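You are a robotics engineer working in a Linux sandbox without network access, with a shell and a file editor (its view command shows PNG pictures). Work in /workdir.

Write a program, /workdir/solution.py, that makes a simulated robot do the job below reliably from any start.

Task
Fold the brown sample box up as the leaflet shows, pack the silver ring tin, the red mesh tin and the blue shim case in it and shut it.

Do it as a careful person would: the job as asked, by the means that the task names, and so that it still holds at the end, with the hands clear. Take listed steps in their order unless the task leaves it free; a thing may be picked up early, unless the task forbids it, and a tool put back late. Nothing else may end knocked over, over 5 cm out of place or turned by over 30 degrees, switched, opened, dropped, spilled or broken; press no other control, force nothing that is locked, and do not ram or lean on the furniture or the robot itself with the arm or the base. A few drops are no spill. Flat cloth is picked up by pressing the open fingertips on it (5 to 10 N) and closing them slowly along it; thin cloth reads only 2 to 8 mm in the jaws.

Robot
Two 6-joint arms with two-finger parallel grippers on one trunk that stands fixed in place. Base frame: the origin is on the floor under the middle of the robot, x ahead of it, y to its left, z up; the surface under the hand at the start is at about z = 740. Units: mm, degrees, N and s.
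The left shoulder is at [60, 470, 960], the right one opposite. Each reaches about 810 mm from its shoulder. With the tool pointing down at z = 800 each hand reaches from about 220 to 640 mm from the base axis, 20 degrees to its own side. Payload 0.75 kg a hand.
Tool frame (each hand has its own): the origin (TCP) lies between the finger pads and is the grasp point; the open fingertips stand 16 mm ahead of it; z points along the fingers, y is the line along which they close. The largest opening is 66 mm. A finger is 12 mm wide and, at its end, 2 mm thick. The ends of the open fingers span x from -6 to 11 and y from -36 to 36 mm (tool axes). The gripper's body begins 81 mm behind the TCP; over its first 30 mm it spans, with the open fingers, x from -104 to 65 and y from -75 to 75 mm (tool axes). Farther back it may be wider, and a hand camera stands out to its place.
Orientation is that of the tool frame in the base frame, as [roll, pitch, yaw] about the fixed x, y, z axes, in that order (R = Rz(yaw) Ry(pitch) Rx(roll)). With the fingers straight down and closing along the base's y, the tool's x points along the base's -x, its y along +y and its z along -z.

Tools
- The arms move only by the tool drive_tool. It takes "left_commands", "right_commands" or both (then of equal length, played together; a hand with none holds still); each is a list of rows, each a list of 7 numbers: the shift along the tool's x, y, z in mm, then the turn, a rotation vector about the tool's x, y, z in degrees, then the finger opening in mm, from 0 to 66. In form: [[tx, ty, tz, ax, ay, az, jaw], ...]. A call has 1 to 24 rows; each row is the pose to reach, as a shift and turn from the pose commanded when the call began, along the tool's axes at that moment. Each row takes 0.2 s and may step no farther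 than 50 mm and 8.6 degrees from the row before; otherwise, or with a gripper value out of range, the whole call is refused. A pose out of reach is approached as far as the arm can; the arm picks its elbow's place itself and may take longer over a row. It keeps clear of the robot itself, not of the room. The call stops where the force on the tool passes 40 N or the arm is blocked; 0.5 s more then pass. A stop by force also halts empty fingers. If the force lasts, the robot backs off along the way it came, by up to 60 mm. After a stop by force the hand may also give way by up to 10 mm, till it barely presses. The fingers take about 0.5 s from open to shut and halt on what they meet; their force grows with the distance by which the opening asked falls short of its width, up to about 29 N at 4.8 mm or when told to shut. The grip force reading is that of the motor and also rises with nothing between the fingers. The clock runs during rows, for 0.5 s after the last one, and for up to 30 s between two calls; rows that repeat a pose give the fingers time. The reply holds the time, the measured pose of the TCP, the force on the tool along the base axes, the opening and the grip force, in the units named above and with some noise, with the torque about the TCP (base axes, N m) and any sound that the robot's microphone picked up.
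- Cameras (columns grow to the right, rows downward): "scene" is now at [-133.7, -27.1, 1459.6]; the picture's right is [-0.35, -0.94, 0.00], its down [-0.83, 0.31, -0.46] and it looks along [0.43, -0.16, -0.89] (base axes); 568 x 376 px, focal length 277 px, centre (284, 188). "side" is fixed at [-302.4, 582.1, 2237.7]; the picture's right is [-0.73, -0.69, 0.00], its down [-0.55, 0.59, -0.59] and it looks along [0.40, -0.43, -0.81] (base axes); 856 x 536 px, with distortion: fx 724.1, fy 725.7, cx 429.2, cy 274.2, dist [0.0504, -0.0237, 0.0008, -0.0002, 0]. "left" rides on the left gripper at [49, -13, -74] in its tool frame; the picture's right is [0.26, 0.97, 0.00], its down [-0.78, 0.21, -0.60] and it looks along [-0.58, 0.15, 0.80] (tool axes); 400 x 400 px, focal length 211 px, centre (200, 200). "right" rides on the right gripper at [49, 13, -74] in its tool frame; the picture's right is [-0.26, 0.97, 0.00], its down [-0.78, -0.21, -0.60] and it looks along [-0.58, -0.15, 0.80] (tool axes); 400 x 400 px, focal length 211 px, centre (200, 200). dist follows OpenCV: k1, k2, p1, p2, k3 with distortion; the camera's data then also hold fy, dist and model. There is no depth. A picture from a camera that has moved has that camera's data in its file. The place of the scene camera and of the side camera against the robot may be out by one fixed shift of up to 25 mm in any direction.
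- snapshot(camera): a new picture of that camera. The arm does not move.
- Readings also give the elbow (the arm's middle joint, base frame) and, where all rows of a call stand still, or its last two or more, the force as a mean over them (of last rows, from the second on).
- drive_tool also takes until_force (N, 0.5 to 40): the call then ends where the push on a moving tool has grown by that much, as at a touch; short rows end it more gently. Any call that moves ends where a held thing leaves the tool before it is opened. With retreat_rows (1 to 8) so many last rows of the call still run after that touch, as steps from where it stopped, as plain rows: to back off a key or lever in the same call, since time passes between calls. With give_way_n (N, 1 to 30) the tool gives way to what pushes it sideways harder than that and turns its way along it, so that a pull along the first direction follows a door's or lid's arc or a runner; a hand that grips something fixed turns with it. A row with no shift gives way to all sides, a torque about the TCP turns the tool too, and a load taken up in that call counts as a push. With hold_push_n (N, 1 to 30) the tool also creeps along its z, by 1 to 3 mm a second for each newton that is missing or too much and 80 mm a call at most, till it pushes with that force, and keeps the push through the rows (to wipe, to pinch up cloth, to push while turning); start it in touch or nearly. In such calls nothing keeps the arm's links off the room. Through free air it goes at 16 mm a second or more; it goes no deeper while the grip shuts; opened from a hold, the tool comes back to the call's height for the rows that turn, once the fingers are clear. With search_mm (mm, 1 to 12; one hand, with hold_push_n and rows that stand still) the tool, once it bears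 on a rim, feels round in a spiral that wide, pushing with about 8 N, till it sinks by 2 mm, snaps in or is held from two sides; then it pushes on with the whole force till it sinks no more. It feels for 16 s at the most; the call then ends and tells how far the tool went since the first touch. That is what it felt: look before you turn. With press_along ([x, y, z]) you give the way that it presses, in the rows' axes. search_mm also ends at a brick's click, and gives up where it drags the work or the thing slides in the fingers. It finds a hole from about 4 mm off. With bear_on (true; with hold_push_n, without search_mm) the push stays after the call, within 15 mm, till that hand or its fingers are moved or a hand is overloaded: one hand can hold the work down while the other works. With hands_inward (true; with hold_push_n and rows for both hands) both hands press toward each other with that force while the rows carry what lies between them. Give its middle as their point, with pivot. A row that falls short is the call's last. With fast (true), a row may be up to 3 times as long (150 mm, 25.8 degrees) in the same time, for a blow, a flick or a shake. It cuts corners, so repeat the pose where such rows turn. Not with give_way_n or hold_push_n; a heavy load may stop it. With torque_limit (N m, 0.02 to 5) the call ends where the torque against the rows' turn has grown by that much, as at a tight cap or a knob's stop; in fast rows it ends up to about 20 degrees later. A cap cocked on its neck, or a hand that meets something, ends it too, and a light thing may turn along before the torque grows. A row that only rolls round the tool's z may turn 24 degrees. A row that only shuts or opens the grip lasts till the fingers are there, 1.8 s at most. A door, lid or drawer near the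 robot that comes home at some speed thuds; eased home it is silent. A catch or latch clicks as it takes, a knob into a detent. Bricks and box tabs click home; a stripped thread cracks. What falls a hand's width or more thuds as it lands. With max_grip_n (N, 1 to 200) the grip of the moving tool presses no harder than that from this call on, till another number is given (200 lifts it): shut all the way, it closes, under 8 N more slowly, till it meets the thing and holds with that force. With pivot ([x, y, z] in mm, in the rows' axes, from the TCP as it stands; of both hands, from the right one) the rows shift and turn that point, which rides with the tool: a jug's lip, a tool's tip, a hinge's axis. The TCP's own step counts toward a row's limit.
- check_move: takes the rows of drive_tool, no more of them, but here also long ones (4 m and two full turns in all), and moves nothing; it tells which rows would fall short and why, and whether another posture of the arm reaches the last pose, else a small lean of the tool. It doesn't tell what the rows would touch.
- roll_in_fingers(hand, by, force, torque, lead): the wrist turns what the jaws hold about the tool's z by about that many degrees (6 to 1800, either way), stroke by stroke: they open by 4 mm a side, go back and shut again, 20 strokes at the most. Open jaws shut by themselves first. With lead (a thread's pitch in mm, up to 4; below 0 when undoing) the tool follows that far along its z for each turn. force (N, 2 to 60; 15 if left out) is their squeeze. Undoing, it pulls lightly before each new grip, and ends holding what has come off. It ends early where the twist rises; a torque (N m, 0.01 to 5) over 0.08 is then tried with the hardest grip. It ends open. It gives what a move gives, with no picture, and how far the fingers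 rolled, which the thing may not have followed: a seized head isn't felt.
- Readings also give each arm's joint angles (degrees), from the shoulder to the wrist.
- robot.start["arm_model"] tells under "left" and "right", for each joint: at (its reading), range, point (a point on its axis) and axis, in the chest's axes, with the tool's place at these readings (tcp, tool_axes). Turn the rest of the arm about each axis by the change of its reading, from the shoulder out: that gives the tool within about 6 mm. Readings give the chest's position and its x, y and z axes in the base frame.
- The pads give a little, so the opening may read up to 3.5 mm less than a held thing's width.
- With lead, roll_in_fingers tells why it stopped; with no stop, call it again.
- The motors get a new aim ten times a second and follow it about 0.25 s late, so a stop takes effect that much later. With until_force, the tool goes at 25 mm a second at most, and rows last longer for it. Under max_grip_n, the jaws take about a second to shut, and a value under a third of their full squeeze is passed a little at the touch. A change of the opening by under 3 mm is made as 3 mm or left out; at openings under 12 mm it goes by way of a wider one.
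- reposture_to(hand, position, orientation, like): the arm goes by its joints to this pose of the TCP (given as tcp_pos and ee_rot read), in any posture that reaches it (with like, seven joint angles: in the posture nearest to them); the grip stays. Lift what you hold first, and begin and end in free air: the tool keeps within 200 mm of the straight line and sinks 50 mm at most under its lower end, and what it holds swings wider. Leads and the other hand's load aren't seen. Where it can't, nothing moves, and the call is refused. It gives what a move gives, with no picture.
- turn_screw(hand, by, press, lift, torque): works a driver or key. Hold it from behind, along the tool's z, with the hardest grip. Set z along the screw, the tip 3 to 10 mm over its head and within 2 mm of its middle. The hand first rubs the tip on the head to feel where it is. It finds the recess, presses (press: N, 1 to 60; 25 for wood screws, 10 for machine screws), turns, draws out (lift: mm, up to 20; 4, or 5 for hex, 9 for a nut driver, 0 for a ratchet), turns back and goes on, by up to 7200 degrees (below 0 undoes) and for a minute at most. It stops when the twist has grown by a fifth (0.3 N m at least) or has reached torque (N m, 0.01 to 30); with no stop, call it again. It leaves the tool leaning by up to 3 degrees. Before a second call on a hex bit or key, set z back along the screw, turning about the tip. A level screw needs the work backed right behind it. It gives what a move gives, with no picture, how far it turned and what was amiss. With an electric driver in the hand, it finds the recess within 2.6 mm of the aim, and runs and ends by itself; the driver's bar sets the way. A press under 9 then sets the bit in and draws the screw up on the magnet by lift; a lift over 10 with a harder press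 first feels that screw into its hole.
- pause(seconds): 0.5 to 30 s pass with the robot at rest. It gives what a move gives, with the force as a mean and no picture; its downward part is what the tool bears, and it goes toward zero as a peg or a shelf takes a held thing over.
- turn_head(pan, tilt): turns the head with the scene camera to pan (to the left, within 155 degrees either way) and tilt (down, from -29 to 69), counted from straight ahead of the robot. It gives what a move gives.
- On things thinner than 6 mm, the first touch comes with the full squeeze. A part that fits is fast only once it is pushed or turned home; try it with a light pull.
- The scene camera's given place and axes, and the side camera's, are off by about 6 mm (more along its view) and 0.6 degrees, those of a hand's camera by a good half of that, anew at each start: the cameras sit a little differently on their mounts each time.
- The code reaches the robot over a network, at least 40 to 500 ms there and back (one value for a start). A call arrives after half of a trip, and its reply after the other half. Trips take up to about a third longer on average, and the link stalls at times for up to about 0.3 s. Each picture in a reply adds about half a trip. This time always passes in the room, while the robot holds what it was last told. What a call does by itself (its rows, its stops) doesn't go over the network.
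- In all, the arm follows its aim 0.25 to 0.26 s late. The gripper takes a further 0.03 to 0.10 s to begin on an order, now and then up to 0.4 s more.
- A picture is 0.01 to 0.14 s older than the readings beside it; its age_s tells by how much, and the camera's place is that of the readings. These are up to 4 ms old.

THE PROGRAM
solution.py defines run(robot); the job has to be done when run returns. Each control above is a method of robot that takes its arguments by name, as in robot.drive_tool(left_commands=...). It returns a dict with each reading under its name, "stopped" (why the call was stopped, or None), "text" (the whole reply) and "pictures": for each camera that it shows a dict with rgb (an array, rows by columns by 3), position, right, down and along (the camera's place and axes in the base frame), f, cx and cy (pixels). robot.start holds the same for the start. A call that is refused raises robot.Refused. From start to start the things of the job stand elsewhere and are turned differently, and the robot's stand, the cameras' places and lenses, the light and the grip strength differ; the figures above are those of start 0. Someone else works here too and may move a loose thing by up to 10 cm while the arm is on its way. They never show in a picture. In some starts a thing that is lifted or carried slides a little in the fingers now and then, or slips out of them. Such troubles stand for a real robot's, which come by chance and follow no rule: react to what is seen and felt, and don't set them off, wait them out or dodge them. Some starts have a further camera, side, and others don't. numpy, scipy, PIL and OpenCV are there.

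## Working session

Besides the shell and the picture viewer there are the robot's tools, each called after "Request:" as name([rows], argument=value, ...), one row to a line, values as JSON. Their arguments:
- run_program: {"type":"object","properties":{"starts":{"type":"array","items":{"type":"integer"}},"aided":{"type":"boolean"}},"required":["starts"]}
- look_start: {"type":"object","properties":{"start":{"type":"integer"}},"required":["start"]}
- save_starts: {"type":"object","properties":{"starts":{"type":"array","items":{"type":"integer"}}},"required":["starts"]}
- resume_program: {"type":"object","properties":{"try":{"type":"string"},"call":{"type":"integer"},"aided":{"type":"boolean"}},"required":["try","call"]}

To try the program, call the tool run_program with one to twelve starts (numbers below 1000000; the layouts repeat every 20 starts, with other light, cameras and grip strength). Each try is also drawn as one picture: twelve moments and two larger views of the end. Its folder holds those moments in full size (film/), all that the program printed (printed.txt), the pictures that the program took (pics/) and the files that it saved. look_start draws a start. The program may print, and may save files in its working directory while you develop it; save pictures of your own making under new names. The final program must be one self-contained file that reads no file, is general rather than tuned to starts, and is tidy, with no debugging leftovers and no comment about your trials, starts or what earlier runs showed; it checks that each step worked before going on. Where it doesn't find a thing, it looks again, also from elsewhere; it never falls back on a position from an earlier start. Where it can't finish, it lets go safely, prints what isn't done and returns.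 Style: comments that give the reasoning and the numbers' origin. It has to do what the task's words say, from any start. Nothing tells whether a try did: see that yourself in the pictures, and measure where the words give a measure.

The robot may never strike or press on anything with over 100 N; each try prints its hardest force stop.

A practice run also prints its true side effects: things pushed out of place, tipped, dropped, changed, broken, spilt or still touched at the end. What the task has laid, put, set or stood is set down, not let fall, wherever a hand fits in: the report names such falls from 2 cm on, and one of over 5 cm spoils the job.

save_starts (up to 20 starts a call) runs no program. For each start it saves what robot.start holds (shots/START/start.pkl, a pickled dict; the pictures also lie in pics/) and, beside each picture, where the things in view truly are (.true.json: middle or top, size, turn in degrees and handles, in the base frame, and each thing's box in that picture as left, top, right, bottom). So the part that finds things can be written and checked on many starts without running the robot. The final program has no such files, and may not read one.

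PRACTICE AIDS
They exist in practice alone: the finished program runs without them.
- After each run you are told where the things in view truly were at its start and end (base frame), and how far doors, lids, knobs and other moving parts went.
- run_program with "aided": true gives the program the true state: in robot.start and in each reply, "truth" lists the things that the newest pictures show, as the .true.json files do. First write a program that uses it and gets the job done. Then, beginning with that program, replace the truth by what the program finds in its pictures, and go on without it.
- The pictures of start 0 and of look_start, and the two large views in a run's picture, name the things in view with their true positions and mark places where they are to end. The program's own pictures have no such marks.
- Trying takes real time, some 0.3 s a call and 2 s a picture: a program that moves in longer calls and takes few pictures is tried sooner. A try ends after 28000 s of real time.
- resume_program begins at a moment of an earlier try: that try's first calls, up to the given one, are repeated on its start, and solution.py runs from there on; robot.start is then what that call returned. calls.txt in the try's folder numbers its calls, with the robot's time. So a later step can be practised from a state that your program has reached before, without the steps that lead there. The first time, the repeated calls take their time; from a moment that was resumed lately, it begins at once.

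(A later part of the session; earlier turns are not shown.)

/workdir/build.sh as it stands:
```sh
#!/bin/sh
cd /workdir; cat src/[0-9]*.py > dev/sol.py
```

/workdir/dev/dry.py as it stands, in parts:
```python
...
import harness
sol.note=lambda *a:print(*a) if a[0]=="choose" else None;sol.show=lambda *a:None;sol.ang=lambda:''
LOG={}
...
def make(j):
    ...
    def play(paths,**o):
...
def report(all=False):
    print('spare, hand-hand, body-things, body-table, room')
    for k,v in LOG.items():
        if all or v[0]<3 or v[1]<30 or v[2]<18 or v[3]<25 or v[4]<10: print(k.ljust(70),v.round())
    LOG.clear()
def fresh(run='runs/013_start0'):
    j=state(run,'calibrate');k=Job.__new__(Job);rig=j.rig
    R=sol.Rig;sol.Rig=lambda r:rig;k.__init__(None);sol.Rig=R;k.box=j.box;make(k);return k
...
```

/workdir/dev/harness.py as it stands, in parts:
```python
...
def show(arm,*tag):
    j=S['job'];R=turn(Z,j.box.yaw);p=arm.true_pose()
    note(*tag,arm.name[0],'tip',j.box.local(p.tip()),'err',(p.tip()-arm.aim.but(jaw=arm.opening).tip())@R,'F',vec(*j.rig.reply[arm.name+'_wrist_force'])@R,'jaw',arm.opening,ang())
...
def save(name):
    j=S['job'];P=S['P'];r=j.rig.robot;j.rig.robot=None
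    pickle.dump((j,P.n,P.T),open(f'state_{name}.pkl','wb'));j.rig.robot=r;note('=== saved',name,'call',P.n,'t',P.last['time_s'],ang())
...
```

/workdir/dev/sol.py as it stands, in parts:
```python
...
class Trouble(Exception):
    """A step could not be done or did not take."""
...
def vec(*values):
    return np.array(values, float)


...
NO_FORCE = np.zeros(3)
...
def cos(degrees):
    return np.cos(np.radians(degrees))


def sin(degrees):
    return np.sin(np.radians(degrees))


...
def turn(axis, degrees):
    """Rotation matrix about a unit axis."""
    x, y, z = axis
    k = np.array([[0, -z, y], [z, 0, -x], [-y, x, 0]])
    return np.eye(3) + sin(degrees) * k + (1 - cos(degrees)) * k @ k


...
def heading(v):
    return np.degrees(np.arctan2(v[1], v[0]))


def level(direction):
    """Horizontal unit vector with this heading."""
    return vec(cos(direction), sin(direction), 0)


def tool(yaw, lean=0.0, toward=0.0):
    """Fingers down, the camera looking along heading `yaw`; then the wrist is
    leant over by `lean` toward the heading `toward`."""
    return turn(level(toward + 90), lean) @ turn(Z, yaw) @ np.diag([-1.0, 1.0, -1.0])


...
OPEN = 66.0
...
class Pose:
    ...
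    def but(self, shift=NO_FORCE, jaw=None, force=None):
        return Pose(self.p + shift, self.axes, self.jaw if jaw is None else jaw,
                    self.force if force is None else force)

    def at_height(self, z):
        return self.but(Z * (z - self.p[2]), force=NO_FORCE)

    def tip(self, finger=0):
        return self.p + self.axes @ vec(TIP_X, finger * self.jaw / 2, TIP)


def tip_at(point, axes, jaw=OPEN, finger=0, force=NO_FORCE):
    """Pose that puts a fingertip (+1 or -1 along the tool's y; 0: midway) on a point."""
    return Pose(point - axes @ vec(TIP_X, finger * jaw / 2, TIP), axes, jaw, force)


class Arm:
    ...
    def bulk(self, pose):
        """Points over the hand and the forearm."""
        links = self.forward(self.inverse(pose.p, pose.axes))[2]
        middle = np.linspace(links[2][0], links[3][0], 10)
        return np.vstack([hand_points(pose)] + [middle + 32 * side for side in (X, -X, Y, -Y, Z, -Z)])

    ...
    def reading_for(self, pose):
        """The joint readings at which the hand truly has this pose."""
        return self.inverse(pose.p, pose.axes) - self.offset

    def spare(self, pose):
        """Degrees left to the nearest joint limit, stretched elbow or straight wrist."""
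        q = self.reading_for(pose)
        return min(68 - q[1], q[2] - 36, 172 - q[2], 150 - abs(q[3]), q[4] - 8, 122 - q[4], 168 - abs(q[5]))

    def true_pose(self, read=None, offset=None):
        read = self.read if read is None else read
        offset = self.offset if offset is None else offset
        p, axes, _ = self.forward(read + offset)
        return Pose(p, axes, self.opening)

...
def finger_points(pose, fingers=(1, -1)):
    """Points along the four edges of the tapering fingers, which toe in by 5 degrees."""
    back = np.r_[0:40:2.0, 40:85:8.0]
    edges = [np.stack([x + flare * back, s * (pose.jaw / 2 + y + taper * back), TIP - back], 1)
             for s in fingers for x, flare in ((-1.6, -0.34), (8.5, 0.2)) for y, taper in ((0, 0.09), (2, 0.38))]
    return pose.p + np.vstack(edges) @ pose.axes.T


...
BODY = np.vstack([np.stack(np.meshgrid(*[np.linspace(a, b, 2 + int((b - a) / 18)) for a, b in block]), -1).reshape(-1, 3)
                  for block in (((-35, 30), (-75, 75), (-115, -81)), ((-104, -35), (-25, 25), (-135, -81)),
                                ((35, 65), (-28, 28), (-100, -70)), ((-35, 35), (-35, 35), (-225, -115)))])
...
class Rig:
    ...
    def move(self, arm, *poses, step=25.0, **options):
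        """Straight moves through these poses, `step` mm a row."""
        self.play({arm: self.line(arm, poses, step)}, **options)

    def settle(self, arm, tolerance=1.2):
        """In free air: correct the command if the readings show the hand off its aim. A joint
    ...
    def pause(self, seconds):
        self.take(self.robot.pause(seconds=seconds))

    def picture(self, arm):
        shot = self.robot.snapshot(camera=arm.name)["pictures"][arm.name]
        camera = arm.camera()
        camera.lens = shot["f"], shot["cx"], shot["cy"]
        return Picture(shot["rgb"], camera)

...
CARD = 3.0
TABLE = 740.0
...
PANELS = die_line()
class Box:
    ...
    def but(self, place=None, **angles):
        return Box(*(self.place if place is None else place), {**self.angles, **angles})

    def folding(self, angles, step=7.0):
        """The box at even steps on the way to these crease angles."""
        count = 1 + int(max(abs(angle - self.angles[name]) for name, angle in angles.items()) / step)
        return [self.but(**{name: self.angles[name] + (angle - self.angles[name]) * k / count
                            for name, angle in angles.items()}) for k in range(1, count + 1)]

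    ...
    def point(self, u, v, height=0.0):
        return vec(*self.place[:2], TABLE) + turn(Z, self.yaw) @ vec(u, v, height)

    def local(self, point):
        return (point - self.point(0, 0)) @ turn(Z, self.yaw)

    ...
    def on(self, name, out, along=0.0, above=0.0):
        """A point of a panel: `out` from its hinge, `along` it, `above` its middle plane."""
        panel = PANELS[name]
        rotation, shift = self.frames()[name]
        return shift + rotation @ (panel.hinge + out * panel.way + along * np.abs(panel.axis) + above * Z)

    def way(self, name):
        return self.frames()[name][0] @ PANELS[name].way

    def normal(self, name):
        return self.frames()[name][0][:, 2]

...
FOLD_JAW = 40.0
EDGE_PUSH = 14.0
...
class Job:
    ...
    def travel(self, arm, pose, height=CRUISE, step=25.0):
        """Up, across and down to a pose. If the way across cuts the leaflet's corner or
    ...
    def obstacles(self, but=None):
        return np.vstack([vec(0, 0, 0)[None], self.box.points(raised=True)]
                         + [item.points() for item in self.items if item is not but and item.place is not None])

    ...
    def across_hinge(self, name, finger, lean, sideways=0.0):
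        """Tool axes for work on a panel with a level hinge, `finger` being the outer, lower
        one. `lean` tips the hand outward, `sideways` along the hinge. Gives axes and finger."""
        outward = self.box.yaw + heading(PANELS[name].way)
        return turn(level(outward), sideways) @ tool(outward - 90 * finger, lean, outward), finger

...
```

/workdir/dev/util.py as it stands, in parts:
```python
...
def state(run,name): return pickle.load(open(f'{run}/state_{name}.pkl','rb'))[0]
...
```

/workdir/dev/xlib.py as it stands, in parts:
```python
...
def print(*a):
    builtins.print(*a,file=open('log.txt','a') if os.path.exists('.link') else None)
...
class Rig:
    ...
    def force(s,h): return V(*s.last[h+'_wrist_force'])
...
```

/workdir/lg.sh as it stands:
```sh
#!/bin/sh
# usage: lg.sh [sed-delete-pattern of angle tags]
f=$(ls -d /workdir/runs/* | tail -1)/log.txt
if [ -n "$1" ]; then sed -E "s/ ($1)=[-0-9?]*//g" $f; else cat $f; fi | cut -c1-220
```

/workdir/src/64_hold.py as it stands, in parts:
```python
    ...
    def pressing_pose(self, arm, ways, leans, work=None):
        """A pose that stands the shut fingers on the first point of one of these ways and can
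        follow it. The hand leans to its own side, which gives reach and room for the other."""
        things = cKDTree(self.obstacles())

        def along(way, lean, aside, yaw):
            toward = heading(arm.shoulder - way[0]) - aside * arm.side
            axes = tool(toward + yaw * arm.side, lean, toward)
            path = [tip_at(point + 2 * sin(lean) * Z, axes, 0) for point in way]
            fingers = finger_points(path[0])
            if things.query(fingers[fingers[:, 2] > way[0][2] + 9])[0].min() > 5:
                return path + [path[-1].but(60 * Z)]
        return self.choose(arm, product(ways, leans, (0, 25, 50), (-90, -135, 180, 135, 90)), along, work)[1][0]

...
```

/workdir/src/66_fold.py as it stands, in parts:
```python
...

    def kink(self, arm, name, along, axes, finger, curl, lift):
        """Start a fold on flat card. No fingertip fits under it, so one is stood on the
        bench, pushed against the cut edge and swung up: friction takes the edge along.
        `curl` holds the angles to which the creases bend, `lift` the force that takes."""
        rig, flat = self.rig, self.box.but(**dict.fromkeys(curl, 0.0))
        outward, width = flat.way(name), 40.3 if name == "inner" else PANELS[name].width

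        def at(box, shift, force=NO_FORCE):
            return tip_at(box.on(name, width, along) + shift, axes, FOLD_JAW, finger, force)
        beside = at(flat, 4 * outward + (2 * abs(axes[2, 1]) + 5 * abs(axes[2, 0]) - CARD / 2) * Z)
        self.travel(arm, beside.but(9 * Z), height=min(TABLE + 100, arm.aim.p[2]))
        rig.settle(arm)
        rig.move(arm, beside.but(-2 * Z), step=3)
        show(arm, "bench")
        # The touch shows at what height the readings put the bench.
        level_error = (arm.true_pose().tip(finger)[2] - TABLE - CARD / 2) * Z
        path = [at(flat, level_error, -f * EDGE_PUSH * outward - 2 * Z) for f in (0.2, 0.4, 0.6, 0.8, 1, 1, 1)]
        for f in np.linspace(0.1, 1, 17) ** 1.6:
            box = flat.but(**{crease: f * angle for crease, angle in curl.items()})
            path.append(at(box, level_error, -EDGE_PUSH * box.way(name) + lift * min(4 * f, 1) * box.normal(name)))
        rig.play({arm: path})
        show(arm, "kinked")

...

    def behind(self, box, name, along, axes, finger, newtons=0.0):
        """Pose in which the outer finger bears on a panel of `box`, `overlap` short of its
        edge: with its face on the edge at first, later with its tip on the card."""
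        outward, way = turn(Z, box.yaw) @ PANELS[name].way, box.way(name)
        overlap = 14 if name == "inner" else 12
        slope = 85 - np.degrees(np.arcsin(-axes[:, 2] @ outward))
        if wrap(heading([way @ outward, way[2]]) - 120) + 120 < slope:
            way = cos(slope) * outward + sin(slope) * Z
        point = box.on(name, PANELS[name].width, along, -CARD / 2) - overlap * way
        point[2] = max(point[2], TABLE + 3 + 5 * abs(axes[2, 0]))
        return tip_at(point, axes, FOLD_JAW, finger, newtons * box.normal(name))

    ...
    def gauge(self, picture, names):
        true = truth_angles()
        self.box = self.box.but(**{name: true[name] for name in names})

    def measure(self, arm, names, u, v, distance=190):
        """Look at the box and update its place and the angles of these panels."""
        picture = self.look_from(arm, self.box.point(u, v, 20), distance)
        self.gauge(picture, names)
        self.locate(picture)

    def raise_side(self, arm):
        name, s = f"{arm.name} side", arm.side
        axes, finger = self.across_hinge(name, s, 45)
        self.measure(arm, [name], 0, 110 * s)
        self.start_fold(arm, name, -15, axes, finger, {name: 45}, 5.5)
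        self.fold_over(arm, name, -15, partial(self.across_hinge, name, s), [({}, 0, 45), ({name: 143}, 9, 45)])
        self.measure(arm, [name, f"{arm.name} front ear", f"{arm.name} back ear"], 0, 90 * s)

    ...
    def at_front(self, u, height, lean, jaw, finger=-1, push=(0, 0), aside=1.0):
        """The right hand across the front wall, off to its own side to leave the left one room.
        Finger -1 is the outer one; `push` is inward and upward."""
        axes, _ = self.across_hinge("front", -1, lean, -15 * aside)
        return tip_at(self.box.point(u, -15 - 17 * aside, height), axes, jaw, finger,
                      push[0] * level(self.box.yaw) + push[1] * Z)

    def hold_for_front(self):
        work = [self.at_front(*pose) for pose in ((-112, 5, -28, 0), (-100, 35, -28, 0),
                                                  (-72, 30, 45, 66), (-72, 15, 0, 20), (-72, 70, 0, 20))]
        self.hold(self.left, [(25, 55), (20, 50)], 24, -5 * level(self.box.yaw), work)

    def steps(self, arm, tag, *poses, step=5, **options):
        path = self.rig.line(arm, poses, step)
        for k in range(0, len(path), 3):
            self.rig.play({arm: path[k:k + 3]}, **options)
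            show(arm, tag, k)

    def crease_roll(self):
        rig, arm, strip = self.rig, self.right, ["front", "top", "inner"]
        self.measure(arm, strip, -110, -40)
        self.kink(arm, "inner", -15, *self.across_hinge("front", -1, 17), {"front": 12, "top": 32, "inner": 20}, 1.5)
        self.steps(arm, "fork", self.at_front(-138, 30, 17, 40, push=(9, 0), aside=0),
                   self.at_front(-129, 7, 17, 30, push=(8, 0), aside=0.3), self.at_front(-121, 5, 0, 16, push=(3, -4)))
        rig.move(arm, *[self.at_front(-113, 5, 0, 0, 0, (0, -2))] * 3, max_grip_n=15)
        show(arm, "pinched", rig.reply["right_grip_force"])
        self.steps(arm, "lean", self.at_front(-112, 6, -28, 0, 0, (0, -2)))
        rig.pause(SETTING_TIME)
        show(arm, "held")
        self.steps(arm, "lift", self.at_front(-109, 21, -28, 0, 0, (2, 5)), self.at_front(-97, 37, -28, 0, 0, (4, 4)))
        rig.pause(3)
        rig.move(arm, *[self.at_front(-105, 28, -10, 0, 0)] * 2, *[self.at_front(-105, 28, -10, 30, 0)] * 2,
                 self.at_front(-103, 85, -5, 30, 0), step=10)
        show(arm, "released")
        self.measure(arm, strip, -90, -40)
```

```bash
cd /workdir && cat > dev/t11.py <<'E'
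from dry import *
j=fresh();k=state('runs/029_start0','to_front_station');j.box=k.box
for a,b in zip(j.items,k.items): a.place=b.place
def af(u,h,lean,jaw,along,side):
    axes,_=j.across_hinge('front',-1,lean,side);return tip_at(j.box.point(u,along,h),axes,jaw,-1)
L=j.left;things=cKDTree(j.obstacles())
cands=[]
for spot in ((20,35),(20,45),(20,55),(30,35),(30,45)):
  p=j.box.point(*spot,CARD)
  for lean,tw,yaw in product((15,20,25,30,35),(30,50,70,90,110),range(-180,180,30)):
    axes=tool(j.box.yaw+yaw,lean,j.box.yaw+tw);pose=tip_at(p+2*sin(lean)*Z,axes,0)
    if min(L.spare(pose),L.spare(pose.but(60*Z)))<5: continue
    f=finger_points(pose);body=pose.p+BODY@pose.axes.T
    if things.query(f[f[:,2]>p[2]+9])[0].min()>5.5 and things.query(body)[0].min()>14: cands.append((spot,lean,tw,yaw,L.bulk(pose)))
print(len(cands))
for along,side,li in ((-32,-15,-28),(-45,-15,-28),(-45,-15,-22)):
    W=[af(*p,along,side) for p in ((-112,5,li,0),(-100,35,li,0),(-72,30,45,66),(-72,15,0,20),(-72,70,0,20))]
    T=[cKDTree(j.right.bulk(w)) for w in W]
    r=sorted([(min(d:=[t.query(c[4])[0].min() for t in T]),c[:4],np.round(d)) for c in cands],key=lambda r:-r[0])
    print(along,side,li)
    for x in r[:6]: print('   ',x[1:])
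E
python3 dev/t11.py
```

```text
302
-32 -15 -28
    (((30, 45), 20, 70, 90), array([46., 38., 72., 47., 64.]))
    (((30, 35), 25, 70, 90), array([46., 37., 74., 46., 66.]))
    (((20, 35), 25, 70, 90), array([41., 36., 68., 42., 59.]))
    (((30, 35), 30, 70, -180), array([52., 36., 75., 48., 58.]))
    (((20, 45), 20, 70, 90), array([38., 34., 67., 39., 56.]))
    (((30, 45), 20, 70, 0), array([45., 33., 72., 38., 51.]))
-45 -15 -28
    (((30, 35), 25, 70, 90), array([54., 50., 84., 55., 72.]))
    (((30, 45), 20, 70, 90), array([52., 48., 82., 53., 69.]))
    (((30, 45), 20, 70, 0), array([53., 43., 81., 51., 62.]))
    (((20, 35), 25, 70, 90), array([45., 42., 79., 46., 64.]))
    (((30, 35), 30, 70, -180), array([56., 42., 86., 54., 63.]))
    (((30, 35), 20, 70, 90), array([48., 41., 74., 50., 65.]))
-45 -15 -22
    (((30, 35), 30, 70, -180), array([63., 52., 86., 54., 63.]))
    (((30, 45), 20, 70, 90), array([59., 51., 82., 53., 69.]))
    (((30, 35), 25, 70, 90), array([59., 51., 84., 55., 72.]))
    (((20, 35), 25, 70, 90), array([55., 50., 79., 46., 64.]))
    (((20, 35), 25, 70, 0), array([54., 46., 78., 47., 57.]))
    (((30, 35), 25, 70, -180), array([55., 46., 77., 46., 56.]))
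```

```bash
cd /workdir && sed -i 's/(-90, -135, 180, 135, 90))/(-90, -135, 180, 135, 90, 20))/' src/64_hold.py && sed -i 's/\[(25, 55), (20, 50)\]/[(22, 36), (28, 36)]/; s/-15 - 17 \* aside/-15 - 25 * aside/' src/66_fold.py && ./build.sh && python3 dev/t10.py | tail -14 | cut -c1-150
```

```text
    ([([460.5,   0.2, 743. ])], 25, 50, -90) 18 [ 48.  20.   7. 157.] [ 55.  53. -23.  56. -24.] [ 61.  53. -22.  61. -21.]
    ([([460.5,   0.2, 743. ])], 25, 50, -135) 18 [ 43.  15.   2. 157.] [ 55.  52. -23.  56.  21.] [ 61.  53. -22.  62.  24.]
    ([([460.5,   0.2, 743. ])], 25, 50, 180) 19 [ 44.  12. -17. 159.] [ 55.  53. -23.  55.  66.] [ 61.  54. -22.  61.  69.]
    ([([460.5,   0.2, 743. ])], 25, 50, 135) 21 [ 43.  12.   2. 161.] [ 54.  55. -24.  55. 111.] [ 60.  55. -22.  60. 114.]
    ([([460.5,   0.2, 743. ])], 25, 50, 90) 22 [ 48.  20.   7. 163.] [ 54.  56. -24.  54. 156.] [ 60.  56. -22.  60. 160.]
    ([([460.5,   0.2, 743. ])], 25, 50, 20) 21 [ 33.  23.  21. 162.] [  54.   56.  -24.   54. -133.] [  60.   56.  -22.   60. -130.]
spare, hand-hand, body-things, body-table, room
hold>press>travel l                                                    [  9. 270.  41.  55.  30.]
hold>press l                                                           [  8. 306.  31.  45.  30.]
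measure>look_from>travel r                                             [ 35.  55. 133. 164.  30.]
kink:inner>travel r                                                    [10. 66. 91. 86. 20.]
kink:inner r                                                           [ 8. 75. 79. 75. 20.]
steps r                                                                [15. 39.  5. 45. 30.]
 r                                                                     [21. 47. 40. 71. 30.]
```

```bash
cd /workdir && sed -i 's/-15 \* aside)/-11 * aside)/; s/-15 - 25 \* aside/-15 - 27 * aside/; s/, -28, 0/, -25, 0/g' src/66_fold.py && ./build.sh && python3 dev/t10.py | tail -8 | cut -c1-150
```

```text
spare, hand-hand, body-things, body-table, room
hold>press>travel l                                                    [  9. 270.  41.  55.  30.]
hold>press l                                                           [  8. 306.  31.  45.  30.]
measure>look_from>travel r                                             [ 35.  55. 137. 172.  30.]
kink:inner>travel r                                                    [10. 66. 91. 86. 20.]
kink:inner r                                                           [ 8. 75. 79. 75. 20.]
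steps r                                                                [16. 42. 11. 54. 30.]
 r                                                                     [21. 45. 47. 80. 30.]
```

Request:
resume_program(try="runs/029_start0", call=250, aided=true)

```text
start 0: the program ran to its end; ended at 830 s after 30 calls; force stops 0; side effects: sample box is still touched; picture: runs/030_start0/film.png
truly, at the start (base frame, mm): brown sample box middle [336.0, -141.0, 741.0], turned -76.0 degrees; silver ring tin middle [269.0, 116.0, 749.0], turned -93.0 degrees; brown sample box inside top [338.0, -141.0, 743.0], turned -76.0 degrees; red mesh tin middle [301.0, -361.0, 749.0], turned -104.0 degrees; blue shim case middle [430.0, 79.0, 749.0], turned -66.0 degrees; brown sample box left back ear middle [398.0, -10.0, 741.0], turned to 0.0 degrees (shut 90.0, open 0.0); brown sample box left side middle [310.0, -31.0, 741.0], turned to 0.0 degrees (shut 90.0, open 0.0); brown sample box left lid wing middle [486.0, 1.0, 741.0], turned to 0.0 degrees (shut 90.0, open 0.0); brown sample box left front ear middle [220.0, -53.0, 741.0], turned to -0.0 degrees (shut 90.0, open 0.0); brown sample box back wall middle [425.0, -120.0, 741.0], turned to -0.0 degrees (shut 90.0, open 0.0); brown sample box right side middle [363.0, -251.0, 741.0], turned to 0.0 degrees (shut 90.0, open 0.0); brown sample box right back ear middle [450.0, -230.0, 741.0], turned to 0.0 degrees (shut 90.0, open 0.0); brown sample box lid middle [508.0, -100.0, 741.0], turned to -0.0 degrees (shut 90.0, open 0.0); brown sample box right front ear middle [272.0, -273.0, 741.0], turned to -0.0 degrees (shut 90.0, open 0.0); brown sample box front wall middle [248.0, -162.0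, 741.0], turned to -0.0 degrees (shut 90.0, open 0.0); brown sample box wall top middle [224.0, -168.0, 741.0], turned to -0.0 degrees (shut 90.0, open 0.0)
truly, at the end (base frame, mm): brown sample box middle [462.0, -30.0, 741.0], turned -71.0 degrees; silver ring tin middle [255.0, 152.0, 749.0], turned -48.0 degrees; brown sample box inside top [463.0, -30.0, 743.0], turned -71.0 degrees; red mesh tin middle [301.0, -361.0, 749.0], turned -104.0 degrees; blue shim case middle [345.0, 144.0, 749.0], turned -91.0 degrees; brown sample box left side middle [431.0, 58.0, 763.0], turned to 85.5 degrees (shut 90.0, open 0.0); brown sample box left back ear middle [504.0, 57.0, 765.0], turned to 84.1 degrees (shut 90.0, open 0.0); brown sample box back wall middle [547.0, -1.0, 742.0], turned to 0.0 degrees (shut 90.0, open 0.0); brown sample box left front ear middle [377.0, 11.0, 765.0], turned to 88.1 degrees (shut 90.0, open 0.0); brown sample box right front ear middle [418.0, -116.0, 765.0], turned to 83.0 degrees (shut 90.0, open 0.0); brown sample box front wall middle [376.0, -60.0, 741.0], turned to -0.0 degrees (shut 90.0, open 0.0); brown sample box right back ear middle [549.0, -73.0, 765.0], turned to 84.1 degrees (shut 90.0, open 0.0); brown sample box inner wall middle [330.0, -76.0, 748.0], turned to 1.9 degrees (shut 90.0, open 0.0); brown sample box wall top middle [352.0, -68.0, 742.0], turned to 11.2 degrees (shut 90.0, open 0.0); brown sample box right side middle [492.0, -118.0, 763.0], turned to 85.2 degrees (shut 90.0, open 0.0); brown sample box lid middle [628.0, 27.0, 742.0], turned to -0.0 degrees (shut 90.0, open 0.0)
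truly, parts that move: brown sample box left back ear turns from 90 (shut) to 0 (open) degrees: 0 at the start, 0 to 84.3 on the way, 84.1 at the end; brown sample box left side turns from 90 (shut) to 0 (open) degrees: 0 at the start, 0 to 92.1 on the way, 85.5 at the end; brown sample box left lid wing turns from 90 (shut) to 0 (open) degrees: 0 at the start, 0 to 0 on the way, 0 at the end; brown sample box left front ear turns from 90 (shut) to 0 (open) degrees: -0 at the start, -0 to 88.3 on the way, 88.1 at the end; brown sample box back wall turns from 90 (shut) to 0 (open) degrees: -0 at the start, -0.1 to 0.1 on the way, 0 at the end; brown sample box right side turns from 90 (shut) to 0 (open) degrees: 0 at the start, 0 to 92.1 on the way, 85.2 at the end; brown sample box right back ear turns from 90 (shut) to 0 (open) degrees: 0 at the start, 0 to 84.3 on the way, 84.1 at the end; brown sample box lid turns from 90 (shut) to 0 (open) degrees: -0 at the start, -0.1 to -0 on the way, -0 at the end
```

```bash
cd /workdir && ./lg.sh 'lbe|rbe'
```

```text
[254] === saved hold_for_front call 254 t 763.9 T[445, -42, 741] 13 t0 lfe=88 ls=86 rfe=83 rs=85
[256] locate [-0.  -1.1 -0.1] [447.7 -41.1  13.7] 0.99 139 T[444, -42, 741] 13 t0 lfe=88 ls=86 rfe=83 rs=85
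[261] bench r tip [-144.9  -17.3    7.6] err [-1.  -2.3  3.2] F [-3.4 -2.2 10.7] jaw 40.3 T[443, -42, 741] 13 t0 lfe=88 ls=86 rfe=83 rs=85
[262] kinked r tip [-124.3  -13.4   47.3] err [ -9.9   1.6 -10.1] F [-12.2  -0.8   0. ] jaw 41.4 T[445, -41, 741] 14 t0 front=10 inner=14 lfe=88 ls=86 rfe=83 rs=85 top=18
[263] fork 0 r tip [-118.3  -13.6   46.1] err [-1.2  1.4  1.6] F [-9.2 -1.  11.7] jaw 41.3 T[445, -40, 741] 14 t0 inner=15 lfe=88 ls=86 rfe=83 rs=85 top=39
[264] fork 3 r tip [-118.9  -11.    45.6] err [-0.8  5.4 13.8] F [-16.9  -3.7  26.7] jaw 32.1 T[447, -38, 741] 14 t0 inner=17 lfe=88 ls=86 rfe=83 rs=85 top=38
[265] fork 6 r tip [-127.3   -9.7   21.3] err [-11.2  10.8   1.8] F [-15.4   1.5   8.9] jaw 32.3 T[455, -32, 741] 15 t0 inner=4 lfe=88 ls=86 rfe=83 rs=85 top=13
[266] fork 9 r tip [-98.4 -33.1  14. ] err [15.9 -6.   4. ] F [-6.  -4.2  1.2] jaw 15.7 T[465, -29, 741] 19 t0 inner=2 lfe=88 ls=86 rfe=83 rs=85 top=12
[267] fork 12 r tip [-103.1  -39.4    9.5] err [10.2 -1.2  3.3] F [-6.6 -2.7  4.1] jaw 15.5 T[464, -29, 741] 19 t0 lfe=88 ls=86 rfe=83 rs=85 top=8
[268] fork 15 r tip [-105.   -41.7    6.6] err [8.  0.3 1.6] F [-6.1 -2.5  3.4] jaw 15.5 T[464, -29, 741] 19 t0 lfe=88 ls=86 rfe=83 rs=85 top=4
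[269] pinched 8.1 r tip [-108.6  -43.4    5.9] err [ 4.4 -1.4  0.9] F [-4.2 -3.5  3.1] jaw 0.0 T[464, -29, 741] 19 t0 lfe=88 ls=86 rfe=83 rs=85 top=4
[270] lean 0 r tip [-109.3  -43.5    6.3] err [ 3.  -1.6  0.8] F [-6.5 -3.5  4.4] jaw 0.0 T[464, -29, 741] 19 t0 lfe=88 ls=86 rfe=83 rs=85 top=4
[271] lean 3 r tip [-110.2  -43.2    6.3] err [ 1.8 -1.2  0.3] F [-9.  -5.1  4.7] jaw 0.0 T[464, -29, 741] 19 t0 lfe=88 ls=86 rfe=83 rs=85 top=4
[272] held r tip [-110.7  -43.2    6.4] err [ 1.3 -1.2  0.4] F [-6.4 -2.9  4. ] jaw 0.0 T[463, -29, 741] 19 t0 lfe=88 ls=86 rfe=83 rs=85 top=5
[273] lift 0 r tip [-107.   -42.2   19.1] err [ 2.8 -0.2  1.9] F [-2.3  0.  -5.1] jaw 0.0 T[463, -29, 741] 19 t0 inner=2 lfe=88 ls=86 rfe=83 rs=85 top=11
[274] lift 3 r tip [-97.3 -43.9  31.4] err [ 6.9 -1.9  4. ] F [-2.5 -0.6 -4.5] jaw 0.0 T[463, -30, 741] 19 t0 inner=2 lfe=88 ls=86 rfe=83 rs=85 top=11
[275] lift 6 r tip [-87.1 -44.1  41.1] err [ 9.9 -2.1  4.1] F [-8.8 -3.5  0.3] jaw 0.0 T[463, -30, 741] 19 t0 inner=2 lfe=88 ls=86 rfe=83 rs=85 top=11
[277] released r tip [-104.4  -41.8   83.5] err [-1.4  0.2 -1.5] F [ 9.   4.8 -3.2] jaw 30.0 T[462, -30, 741] 19 t0 inner=2 lfe=88 ls=86 rfe=83 rs=85 top=11
[280] locate [17.6 11.9  5.7] [465.4 -29.2  19.5] 0.97 140 T[462, -30, 741] 19 t0 inner=2 lfe=88 ls=86 rfe=83 rs=85 top=11
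[280] === saved crease_roll call 280 t 829.1 T[462, -30, 741] 19 t0 inner=2 lfe=88 ls=86 rfe=83 rs=85 top=11
```

```bash
cd /workdir && python3 - <<'E'
s=open('src/66_fold.py').read()
i,k=s.index("    def kink("),s.index("    def behind(")
s=s[:i]+'''    def kink(self, arm, name, along, axes, finger, stages):
        """Start a fold on flat card. No fingertip fits under it, so one is stood on the
        bench, pushed against the cut edge and swung up: friction takes the edge along.
        A stage holds the angles to which the creases bend and the lifting force that takes."""
        rig, flat = self.rig, self.box.but(**dict.fromkeys(stages[0][0], 0.0))
        outward, width = flat.way(name), 40.3 if name == "inner" else PANELS[name].width

        def at(box, shift, force=NO_FORCE):
            return tip_at(box.on(name, width, along) + shift, axes, FOLD_JAW, finger, force)
        beside = at(flat, 4 * outward + (2 * abs(axes[2, 1]) + 5 * abs(axes[2, 0]) - CARD / 2) * Z)
        self.travel(arm, beside.but(9 * Z), height=min(TABLE + 100, arm.aim.p[2]))
        rig.settle(arm)
        rig.move(arm, beside.but(-2 * Z), step=3)
        show(arm, "bench")
        # The touch shows at what height the readings put the bench.
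        level_error = (arm.true_pose().tip(finger)[2] - TABLE - CARD / 2) * Z
        path = [at(flat, level_error, -f * EDGE_PUSH * outward - 2 * Z) for f in (0.2, 0.4, 0.6, 0.8, 1, 1, 1)]
        box, lift = flat, 0.0
        for (angles, next_lift), shares in zip(stages, (np.linspace(0.1, 1, 17) ** 1.6, np.linspace(0.15, 1, 7))):
            for f in shares:
                bent = box.but(**{crease: box.angles[crease] * (1 - f) + f * angle for crease, angle in angles.items()})
                up = lift + (next_lift - lift) * min(4 * f, 1)
                path.append(at(bent, level_error, up * bent.normal(name) - EDGE_PUSH * bent.way(name)))
            box, lift = bent, next_lift
        rig.play({arm: path})
        show(arm, "kinked")
        rig.pause(3)
        clear = path[-1].but(force=NO_FORCE)
        rig.move(arm, clear, beside.but(10 * outward).at_height(clear.p[2]), step=6)
        show(arm, "let go")

    def start_fold(self, arm, name, along, axes, finger, stages):
        """Kink a panel until a finger can surely get under its edge."""
        for _ in range(5):
            if self.box.on(name, PANELS[name].width)[2] > TABLE + 13:
                return
            self.kink(arm, name, along, axes, finger, stages)
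            self.gauge(self.rig.picture(arm), list(stages[0][0]))
        raise Trouble(f"the {name} did not come up")

'''+s[k:]
s=s.replace("finger, {name: 45}, 5.5)","finger, [({name: 45}, 5.5)])")
i,k=s.index('        self.kink(arm, "inner", -15'),s.index("        rig.move(arm, *[self.at_front(-113, 5")
s=s[:i]+'''        self.start_fold(arm, "inner", -15, *self.across_hinge("front", -1, 17),
                        [({"front": 10, "top": 17, "inner": 13}, 3), ({"front": 0, "top": 48, "inner": 13}, 5)])
        save("kinked")
        self.fork()

    def fork(self):
        rig, arm, strip = self.rig, self.right, ["front", "top", "inner"]
        self.travel(arm, self.at_front(-163, 4, 22, 50, aside=0), height=TABLE + 50, step=8)
        self.steps(arm, "fork", self.at_front(-149, 4, 22, 46, push=(3, 0), aside=0),
                   self.at_front(-132, 5, 15, 30, push=(8, 0), aside=0.4), self.at_front(-121, 5, 0, 16, push=(3, -4)))
'''+s[k:]
open('src/66_fold.py','w').write(s)
E
echo "sol.save=save" >> dev/harness.py; sed -i 's/^sol.note=lambda/sol.save=lambda n:None;sol.note=lambda/' dev/dry.py; ./build.sh
cat > solution.py <<'E'
import sys; sys.path.insert(0,'/workdir/dev')
from harness import *
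def run(robot): play(robot,['crease_roll'],'/workdir/runs/030_start0/state_hold_for_front.pkl')
E
```

```text
(no output)
```

Request:
resume_program(try="runs/030_start0", call=254, aided=true)

```text
start 0: the program ran to its end; ended at 839 s after 29 calls; force stops 0; side effects: sample box is still touched; picture: runs/031_start0/film.png
truly, at the start (base frame, mm): brown sample box middle [336.0, -141.0, 741.0], turned -76.0 degrees; silver ring tin middle [269.0, 116.0, 749.0], turned -93.0 degrees; brown sample box inside top [338.0, -141.0, 743.0], turned -76.0 degrees; red mesh tin middle [301.0, -361.0, 749.0], turned -104.0 degrees; blue shim case middle [430.0, 79.0, 749.0], turned -66.0 degrees; brown sample box left back ear middle [398.0, -10.0, 741.0], turned to 0.0 degrees (shut 90.0, open 0.0); brown sample box left side middle [310.0, -31.0, 741.0], turned to 0.0 degrees (shut 90.0, open 0.0); brown sample box left lid wing middle [486.0, 1.0, 741.0], turned to 0.0 degrees (shut 90.0, open 0.0); brown sample box left front ear middle [220.0, -53.0, 741.0], turned to -0.0 degrees (shut 90.0, open 0.0); brown sample box back wall middle [425.0, -120.0, 741.0], turned to -0.0 degrees (shut 90.0, open 0.0); brown sample box right side middle [363.0, -251.0, 741.0], turned to 0.0 degrees (shut 90.0, open 0.0); brown sample box right back ear middle [450.0, -230.0, 741.0], turned to 0.0 degrees (shut 90.0, open 0.0); brown sample box lid middle [508.0, -100.0, 741.0], turned to -0.0 degrees (shut 90.0, open 0.0); brown sample box right front ear middle [272.0, -273.0, 741.0], turned to -0.0 degrees (shut 90.0, open 0.0); brown sample box front wall middle [248.0, -162.0, 741.0], turned to -0.0 degrees (shut 90.0, open 0.0); brown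 sample box wall top middle [224.0, -168.0, 741.0], turned to -0.0 degrees (shut 90.0, open 0.0)
truly, at the end (base frame, mm): brown sample box middle [444.0, -41.0, 741.0], turned -74.0 degrees; silver ring tin middle [255.0, 152.0, 749.0], turned -48.0 degrees; brown sample box inside top [446.0, -40.0, 743.0], turned -74.0 degrees; red mesh tin middle [301.0, -361.0, 749.0], turned -104.0 degrees; blue shim case middle [345.0, 144.0, 749.0], turned -91.0 degrees; brown sample box left back ear middle [491.0, 44.0, 765.0], turned to 84.2 degrees (shut 90.0, open 0.0); brown sample box left side middle [419.0, 49.0, 763.0], turned to 85.5 degrees (shut 90.0, open 0.0); brown sample box back wall middle [532.0, -16.0, 742.0], turned to 0.0 degrees (shut 90.0, open 0.0); brown sample box inner wall middle [337.0, -72.0, 787.0], turned to 4.3 degrees (shut 90.0, open 0.0); brown sample box left front ear middle [362.0, 5.0, 765.0], turned to 88.2 degrees (shut 90.0, open 0.0); brown sample box right front ear middle [396.0, -124.0, 765.0], turned to 83.3 degrees (shut 90.0, open 0.0); brown sample box wall top middle [340.0, -71.0, 763.0], turned to 54.1 degrees (shut 90.0, open 0.0); brown sample box front wall middle [359.0, -65.0, 751.0], turned to 24.9 degrees (shut 90.0, open 0.0); brown sample box right back ear middle [529.0, -89.0, 765.0], turned to 84.1 degrees (shut 90.0, open 0.0); brown sample box right side middle [470.0, -131.0, 763.0], turned to 85.3 degrees (shut 90.0, open 0.0); brown sample box lid middle [614.0, 7.0, 742.0], turned to -0.0 degrees (shut 90.0, open 0.0)
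truly, parts that move: brown sample box left back ear turns from 90 (shut) to 0 (open) degrees: 0 at the start, 0 to 84.3 on the way, 84.2 at the end; brown sample box left side turns from 90 (shut) to 0 (open) degrees: 0 at the start, 0 to 85.6 on the way, 85.5 at the end; brown sample box left lid wing turns from 90 (shut) to 0 (open) degrees: 0 at the start, 0 to 0 on the way, 0 at the end; brown sample box left front ear turns from 90 (shut) to 0 (open) degrees: -0 at the start, -0 to 88.2 on the way, 88.2 at the end; brown sample box back wall turns from 90 (shut) to 0 (open) degrees: -0 at the start, -0 to -0 on the way, 0 at the end; brown sample box right side turns from 90 (shut) to 0 (open) degrees: 0 at the start, 0 to 85.3 on the way, 85.3 at the end; brown sample box right back ear turns from 90 (shut) to 0 (open) degrees: 0 at the start, 0 to 84.3 on the way, 84.1 at the end; brown sample box lid turns from 90 (shut) to 0 (open) degrees: -0 at the start, -0.1 to -0 on the way, -0 at the end
```

```bash
cd /workdir && ./lg.sh 'lbe|rbe'
```

```text
[256] locate [-0.1 -0.6 -0. ] [447.7 -40.6  13.8] 0.97 138 T[444, -42, 741] 13 t0 lfe=88 ls=86 rfe=83 rs=85
[261] bench r tip [-142.3  -12.9    7.7] err [1.6 2.1 3.2] F [-4.  -2.3  6.2] jaw 40.2 T[443, -42, 741] 13 t0 lfe=88 ls=86 rfe=83 rs=85
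[263] kinked r tip [-115.   -15.6   47.5] err [ 1.9 -0.6 -0.3] F [-16.7  -7.3  11. ] jaw 41.3 T[447, -39, 741] 15 t0 inner=15 lfe=88 ls=86 rfe=83 rs=85 top=43
[265] let go r tip [-153.2  -15.9   46.7] err [ 0.6 -0.9 -1.1] F [ 4.4  6.1 -3.7] jaw 40.0 T[447, -39, 741] 15 t0 inner=3 lfe=88 ls=86 rfe=83 rs=85 top=21
[266] === saved kinked call 266 t 796.0 T[447, -39, 741] 15 t0 inner=3 lfe=88 ls=86 rfe=83 rs=85 top=21
[268] fork 0 r tip [-123.3  -16.6   14.3] err [ 4.4 -1.6  1.7] F [-5.6 -4.8  2.8] jaw 46.1 T[447, -39, 741] 15 t0 inner=3 lfe=88 ls=86 rfe=83 rs=85 top=21
[269] fork 3 r tip [-113.1  -22.2   11.5] err [6.9 1.1 1.8] F [-7.1 -2.4  0.1] jaw 30.4 T[447, -39, 741] 15 t0 front=6 inner=9 lfe=88 ls=86 rfe=83 rs=85 top=34
[270] fork 6 r tip [-108.3  -30.2   10.5] err [7.4 2.3 3.3] F [-8.1 -2.7  1.3] jaw 16.9 T[447, -39, 741] 15 t0 front=12 inner=12 lfe=88 ls=86 rfe=83 rs=85 top=42
[271] fork 9 r tip [-111.2  -34.4    8. ] err [1.8 7.6 3. ] F [-7.3  0.2  4.6] jaw 17.2 T[447, -39, 741] 15 t0 front=6 inner=14 lfe=88 ls=86 rfe=83 rs=85 top=53
[272] pinched 14.7 r tip [-109.6  -36.4    8.2] err [3.4 5.6 3.2] F [-3.2  0.4  2.8] jaw 3.4 T[446, -39, 741] 15 t0 front=5 inner=10 lfe=88 ls=86 rfe=83 rs=85 top=71
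[273] lean 0 r tip [-108.9  -36.8    9. ] err [3.4 5.1 3.5] F [-4.9 -0.   3.5] jaw 3.5 T[446, -39, 741] 15 t0 front=6 inner=10 lfe=88 ls=86 rfe=83 rs=85 top=87
[274] lean 3 r tip [-108.5  -37.     9.6] err [3.5 5.  3.6] F [-5.5 -1.   5.4] jaw 3.5 T[446, -39, 741] 15 t0 front=7 inner=10 lfe=88 ls=86 rfe=90 rs=85 top=92
[275] held r tip [-108.8  -37.8    9.6] err [3.2 4.2 3.6] F [-3.7 -0.1  4.1] jaw 3.4 T[445, -39, 741] 15 t0 front=6 inner=10 lfe=88 ls=86 rfe=92 rs=85 top=93
[276] lift 0 r tip [-106.7  -37.8   17. ] err [ 3.   4.2 -0.3] F [ 1.   3.8 -8.1] jaw 3.2 T[445, -40, 741] 15 t0 front=17 inner=8 lfe=88 ls=86 rfe=83 rs=85 top=86
[277] lift 3 r tip [-101.   -38.7   28.2] err [ 2.   3.3 -0.8] F [-1.8  2.2 -7.5] jaw 2.9 T[445, -40, 741] 16 t0 front=34 inner=6 lfe=88 ls=86 rfe=83 rs=85 top=73
[278] lift 6 r tip [-93.5 -38.4  36.6] err [ 3.5  3.6 -0.4] F [-8.7 -2.2 -4.4] jaw 2.7 T[445, -40, 741] 16 t0 front=49 inner=4 lfe=88 ls=86 rfe=83 rs=85 top=60
[280] released r tip [-104.8  -41.4   83. ] err [-1.8  0.6 -2. ] F [ 8.3  3.8 -2.8] jaw 29.5 T[445, -41, 741] 16 t0 front=25 inner=4 lfe=88 ls=86 rfe=83 rs=85 top=54
[283] locate [1.4 1.1 2.5] [449.1 -39.5  16.3] 0.98 119 T[444, -41, 741] 16 t0 front=25 inner=4 lfe=88 ls=86 rfe=83 rs=85 top=54
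[283] === saved crease_roll call 283 t 838.3 T[444, -41, 741] 16 t0 front=25 inner=4 lfe=88 ls=86 rfe=83 rs=85 top=54
```

```bash
cd /workdir
cat >> src/66_fold.py <<'E'

    def caliper(self, box, jaw=None):
        """The outer fingertip behind the front wall and the inner one on the inner wall, with the
        forces that the two creases take (0.27 N m each)."""
        rolled = box.angles["top"] + box.angles["inner"]
        outer = box.local(box.on("front", np.interp(rolled, (100, 180), (31, 14)), 0, -CARD / 2))
        inner = box.local(box.on("inner", 29, 0, -CARD / 2))
        span = inner - outer
        push = np.interp(rolled, (58, 100), (0, 9)) * box.normal("inner") @ turn(Z, box.yaw)
        inward = push[0] + (280 - push[0] * inner[2] + push[2] * (inner[0] + 69)) / outer[2]
        return self.at_front(outer[0], outer[2], heading(span[::2]), jaw or np.linalg.norm(span), -1,
                             (min(inward, 8), push[2]))

    def lock_front(self):
        rig, arm, box = self.rig, self.right, self.box
        lifts = [box] + box.folding({"front": 90})
        path = []
        for k, between in enumerate(lifts):
            u, _, height = box.local(between.on("front", 43, 0, -CARD / 2)) - 12 * vec(
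                -cos(max(between.angles["front"], 40)), 0, sin(max(between.angles["front"], 40)))
            path.append(self.at_front(u, height, 45, OPEN, -1, min(3 * k, 8) * between.normal("front")
                                      @ np.stack([level(box.yaw), Z], 1)))
        self.travel(arm, path[0].but(-22 * level(box.yaw)), height=TABLE + 110, step=10)
        self.steps(arm, "up", *path, step=8)
        rig.pause(3)
        show(arm, "up")
        box = lifts[-1]
        boxes = [box] + box.folding({"top": 88, "inner": 14}, 6) + box.but(top=88, inner=14).folding({"top": 90, "inner": 90}, 7)
        for k in range(0, len(boxes), 2):
            rig.move(arm, *[self.caliper(b) for b in boxes[k:k + 2]], step=8, max_grip_n=200)
            show(arm, "roll", round(boxes[k].angles["top"] + boxes[k].angles["inner"]), round(arm.aim.jaw), rig.reply["right_grip_force"])
        rig.move(arm, *[arm.aim.but(jaw=0)] * 4)
        show(arm, "pinched", rig.reply["right_grip_force"])
        free = arm.aim.but(jaw=26, force=NO_FORCE)
        rig.move(arm, *[free] * 3, free.but(60 * Z), step=10)
        self.measure(arm, ["front", "top", "inner"], -70, -50)
E
./build.sh; cat > solution.py <<'E'
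import sys; sys.path.insert(0,'/workdir/dev')
from harness import *
def run(robot): play(robot,['lock_front'],'/workdir/runs/031_start0/state_crease_roll.pkl')
E
cat > dev/t10.py <<'E'
from dry import *
j=state('runs/031_start0','crease_roll');make(j);j.gauge=lambda p,n:None
j.rig.reply={'right_grip_force':0}
j.lock_front();report(True)
E
python3 dev/t10.py
```

```text
spare, hand-hand, body-things, body-table, room
travel r                                                               [17. 56. 53. 41. 30.]
steps r                                                                [15. 72. 37. 41. 30.]
 r                                                                     [-13.  33.  35.  53.  30.]
measure>look_from>travel r                                             [ 33.  52. 118. 170.  30.]
```

```bash
cd /workdir && tail -42 src/66_fold.py | head -20 && cat > dev/t10.py <<'E'
from dry import *
j=state('runs/031_start0','crease_roll');make(j);j.gauge=lambda p,n:None
j.rig.reply={'right_grip_force':0}
box=j.box.but(front=90)
for b in [box] + box.folding({"top": 88, "inner": 14}, 6) + box.but(top=88, inner=14).folding({"top": 90, "inner": 90}, 7):
    p=j.caliper(b);print(round(b.angles['top']),round(b.angles['inner']),b.local(p.tip(-1)),b.local(p.tip(1)),round(p.jaw),p.force@turn(Z,b.yaw),round(j.right.spare(p)),j.right.reading_for(p))
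E
python3 dev/t10.py
```

```text
        self.steps(arm, "lift", self.at_front(-109, 21, -25, 0, 0, (2, 5)), self.at_front(-97, 37, -25, 0, 0, (4, 4)))
        rig.pause(3)
        rig.move(arm, *[self.at_front(-105, 28, -10, 0, 0)] * 2, *[self.at_front(-105, 28, -10, 30, 0)] * 2,
                 self.at_front(-103, 85, -5, 30, 0), step=10)
        show(arm, "released")
        self.measure(arm, strip, -90, -40)

    def caliper(self, box, jaw=None):
        """The outer fingertip behind the front wall and the inner one on the inner wall, with the
        forces that the two creases take (0.27 N m each)."""
        rolled = box.angles["top"] + box.angles["inner"]
        outer = box.local(box.on("front", np.interp(rolled, (100, 180), (31, 14)), 0, -CARD / 2))
        inner = box.local(box.on("inner", 29, 0, -CARD / 2))
        span = inner - outer
        push = np.interp(rolled, (58, 100), (0, 9)) * box.normal("inner") @ turn(Z, box.yaw)
        inward = push[0] + (280 - push[0] * inner[2] + push[2] * (inner[0] + 69)) / outer[2]
        return self.at_front(outer[0], outer[2], heading(span[::2]), jaw or np.linalg.norm(span), -1,
                             (min(inward, 8), push[2]))

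    def lock_front(self):
54 4 [-70.5 -42.   32.5] [-39.7 -48.2  64.3] 45 [ 8.  -0.  -0.1] 18 [  54.2   30.5  117.2 -116.7   26.  -113.1]
60 6 [-70.5 -42.   32.5] [-37.4 -47.5  60.7] 44 [ 6.6  0.  -1.5] 11 [  52.4   29.7  114.7 -102.3   19.1 -129. ]
65 8 [-70.5 -42.   32.5] [-35.6 -46.7  56.8] 43 [ 4.8 -0.  -3.1] 7 [  50.6   29.6  111.6  -72.3   14.8 -160.3]
71 9 [-70.5 -42.   32.5] [-34.3 -45.9  52.7] 42 [ 3.1  0.  -4.7] 8 [ 48.8  30.  108.  -33.1  16.  159.5]
77 11 [-70.5 -42.   32.5] [-33.6 -45.1  48.5] 40 [ 1.6 -0.  -6.3] 14 [ 47.2  31.  103.9  -9.3  21.8 134.8]
82 12 [-70.5 -42.   32.5] [-33.3 -44.3  44.3] 39 [ 0.2  0.  -7.8] 22 [ 45.6  32.7  99.2   2.3  29.5 122.6]
88 14 [-70.5 -42.   32.1] [-33.6 -43.5  40. ] 38 [-0.5 -0.  -8.8] 29 [ 44.2  34.7  94.4   7.9  37.1 116.5]
88 21 [-70.5 -42.   30.6] [-34.4 -43.2  36.5] 37 [ 0.1 -0.  -8.5] 32 [ 43.6  36.1  91.9  10.   40.9 114.4]
88 28 [-70.5 -42.   29.1] [-35.6 -42.8  33.2] 35 [ 0.9  0.  -8.1] 31 [ 43.1  37.4  89.4  11.5  44.6 112.7]
89 35 [-70.5 -42.   27.6] [-37.2 -42.5  30. ] 33 [ 1.9 -0.  -7.5] 29 [ 42.6  38.8  87.   12.8  48.  111.5]
89 42 [-70.5 -42.   26. ] [-39.2 -42.2  27. ] 31 [ 3.1 -0.  -6.9] 28 [ 42.1  40.2  84.8  13.9  51.3 110.5]
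89 49 [-70.5 -42.   24.5] [-41.6 -41.9  24.3] 29 [ 4.5  0.  -6.1] 26 [ 41.7  41.5  82.6  14.7  54.4 109.7]
89 55 [-70.5 -42.   23. ] [-44.3 -41.8  21.9] 26 [ 6.2  0.  -5.2] 25 [ 41.4  42.7  80.8  15.4  57.  109.1]
89 62 [-70.5 -42.   21.5] [-47.2 -41.7  19.8] 23 [ 8.  -0.  -4.3] 24 [ 41.2  43.7  79.3  16.   59.2 108.6]
89 69 [-70.5 -42.   20. ] [-50.4 -41.6  18.1] 20 [ 8.  -0.  -3.3] 24 [ 41.1  44.4  78.4  16.4  60.6 108.3]
90 76 [-70.5 -42.   18.5] [-53.7 -41.7  16.8] 17 [ 8.  -0.  -2.2] 24 [ 41.1  44.5  78.5  16.5  60.7 108.2]
90 83 [-70.5 -42.   17. ] [-57.2 -41.8  15.9] 13 [ 8.  -0.  -1.1] 24 [ 41.4  43.6  80.4  16.3  58.5 108.4]
90 90 [-70.5 -42.   15.5] [-60.8 -42.   15.5] 10 [ 8. -0. -0.] 27 [ 42.4  40.9  86.   15.   51.1 109.6]
```

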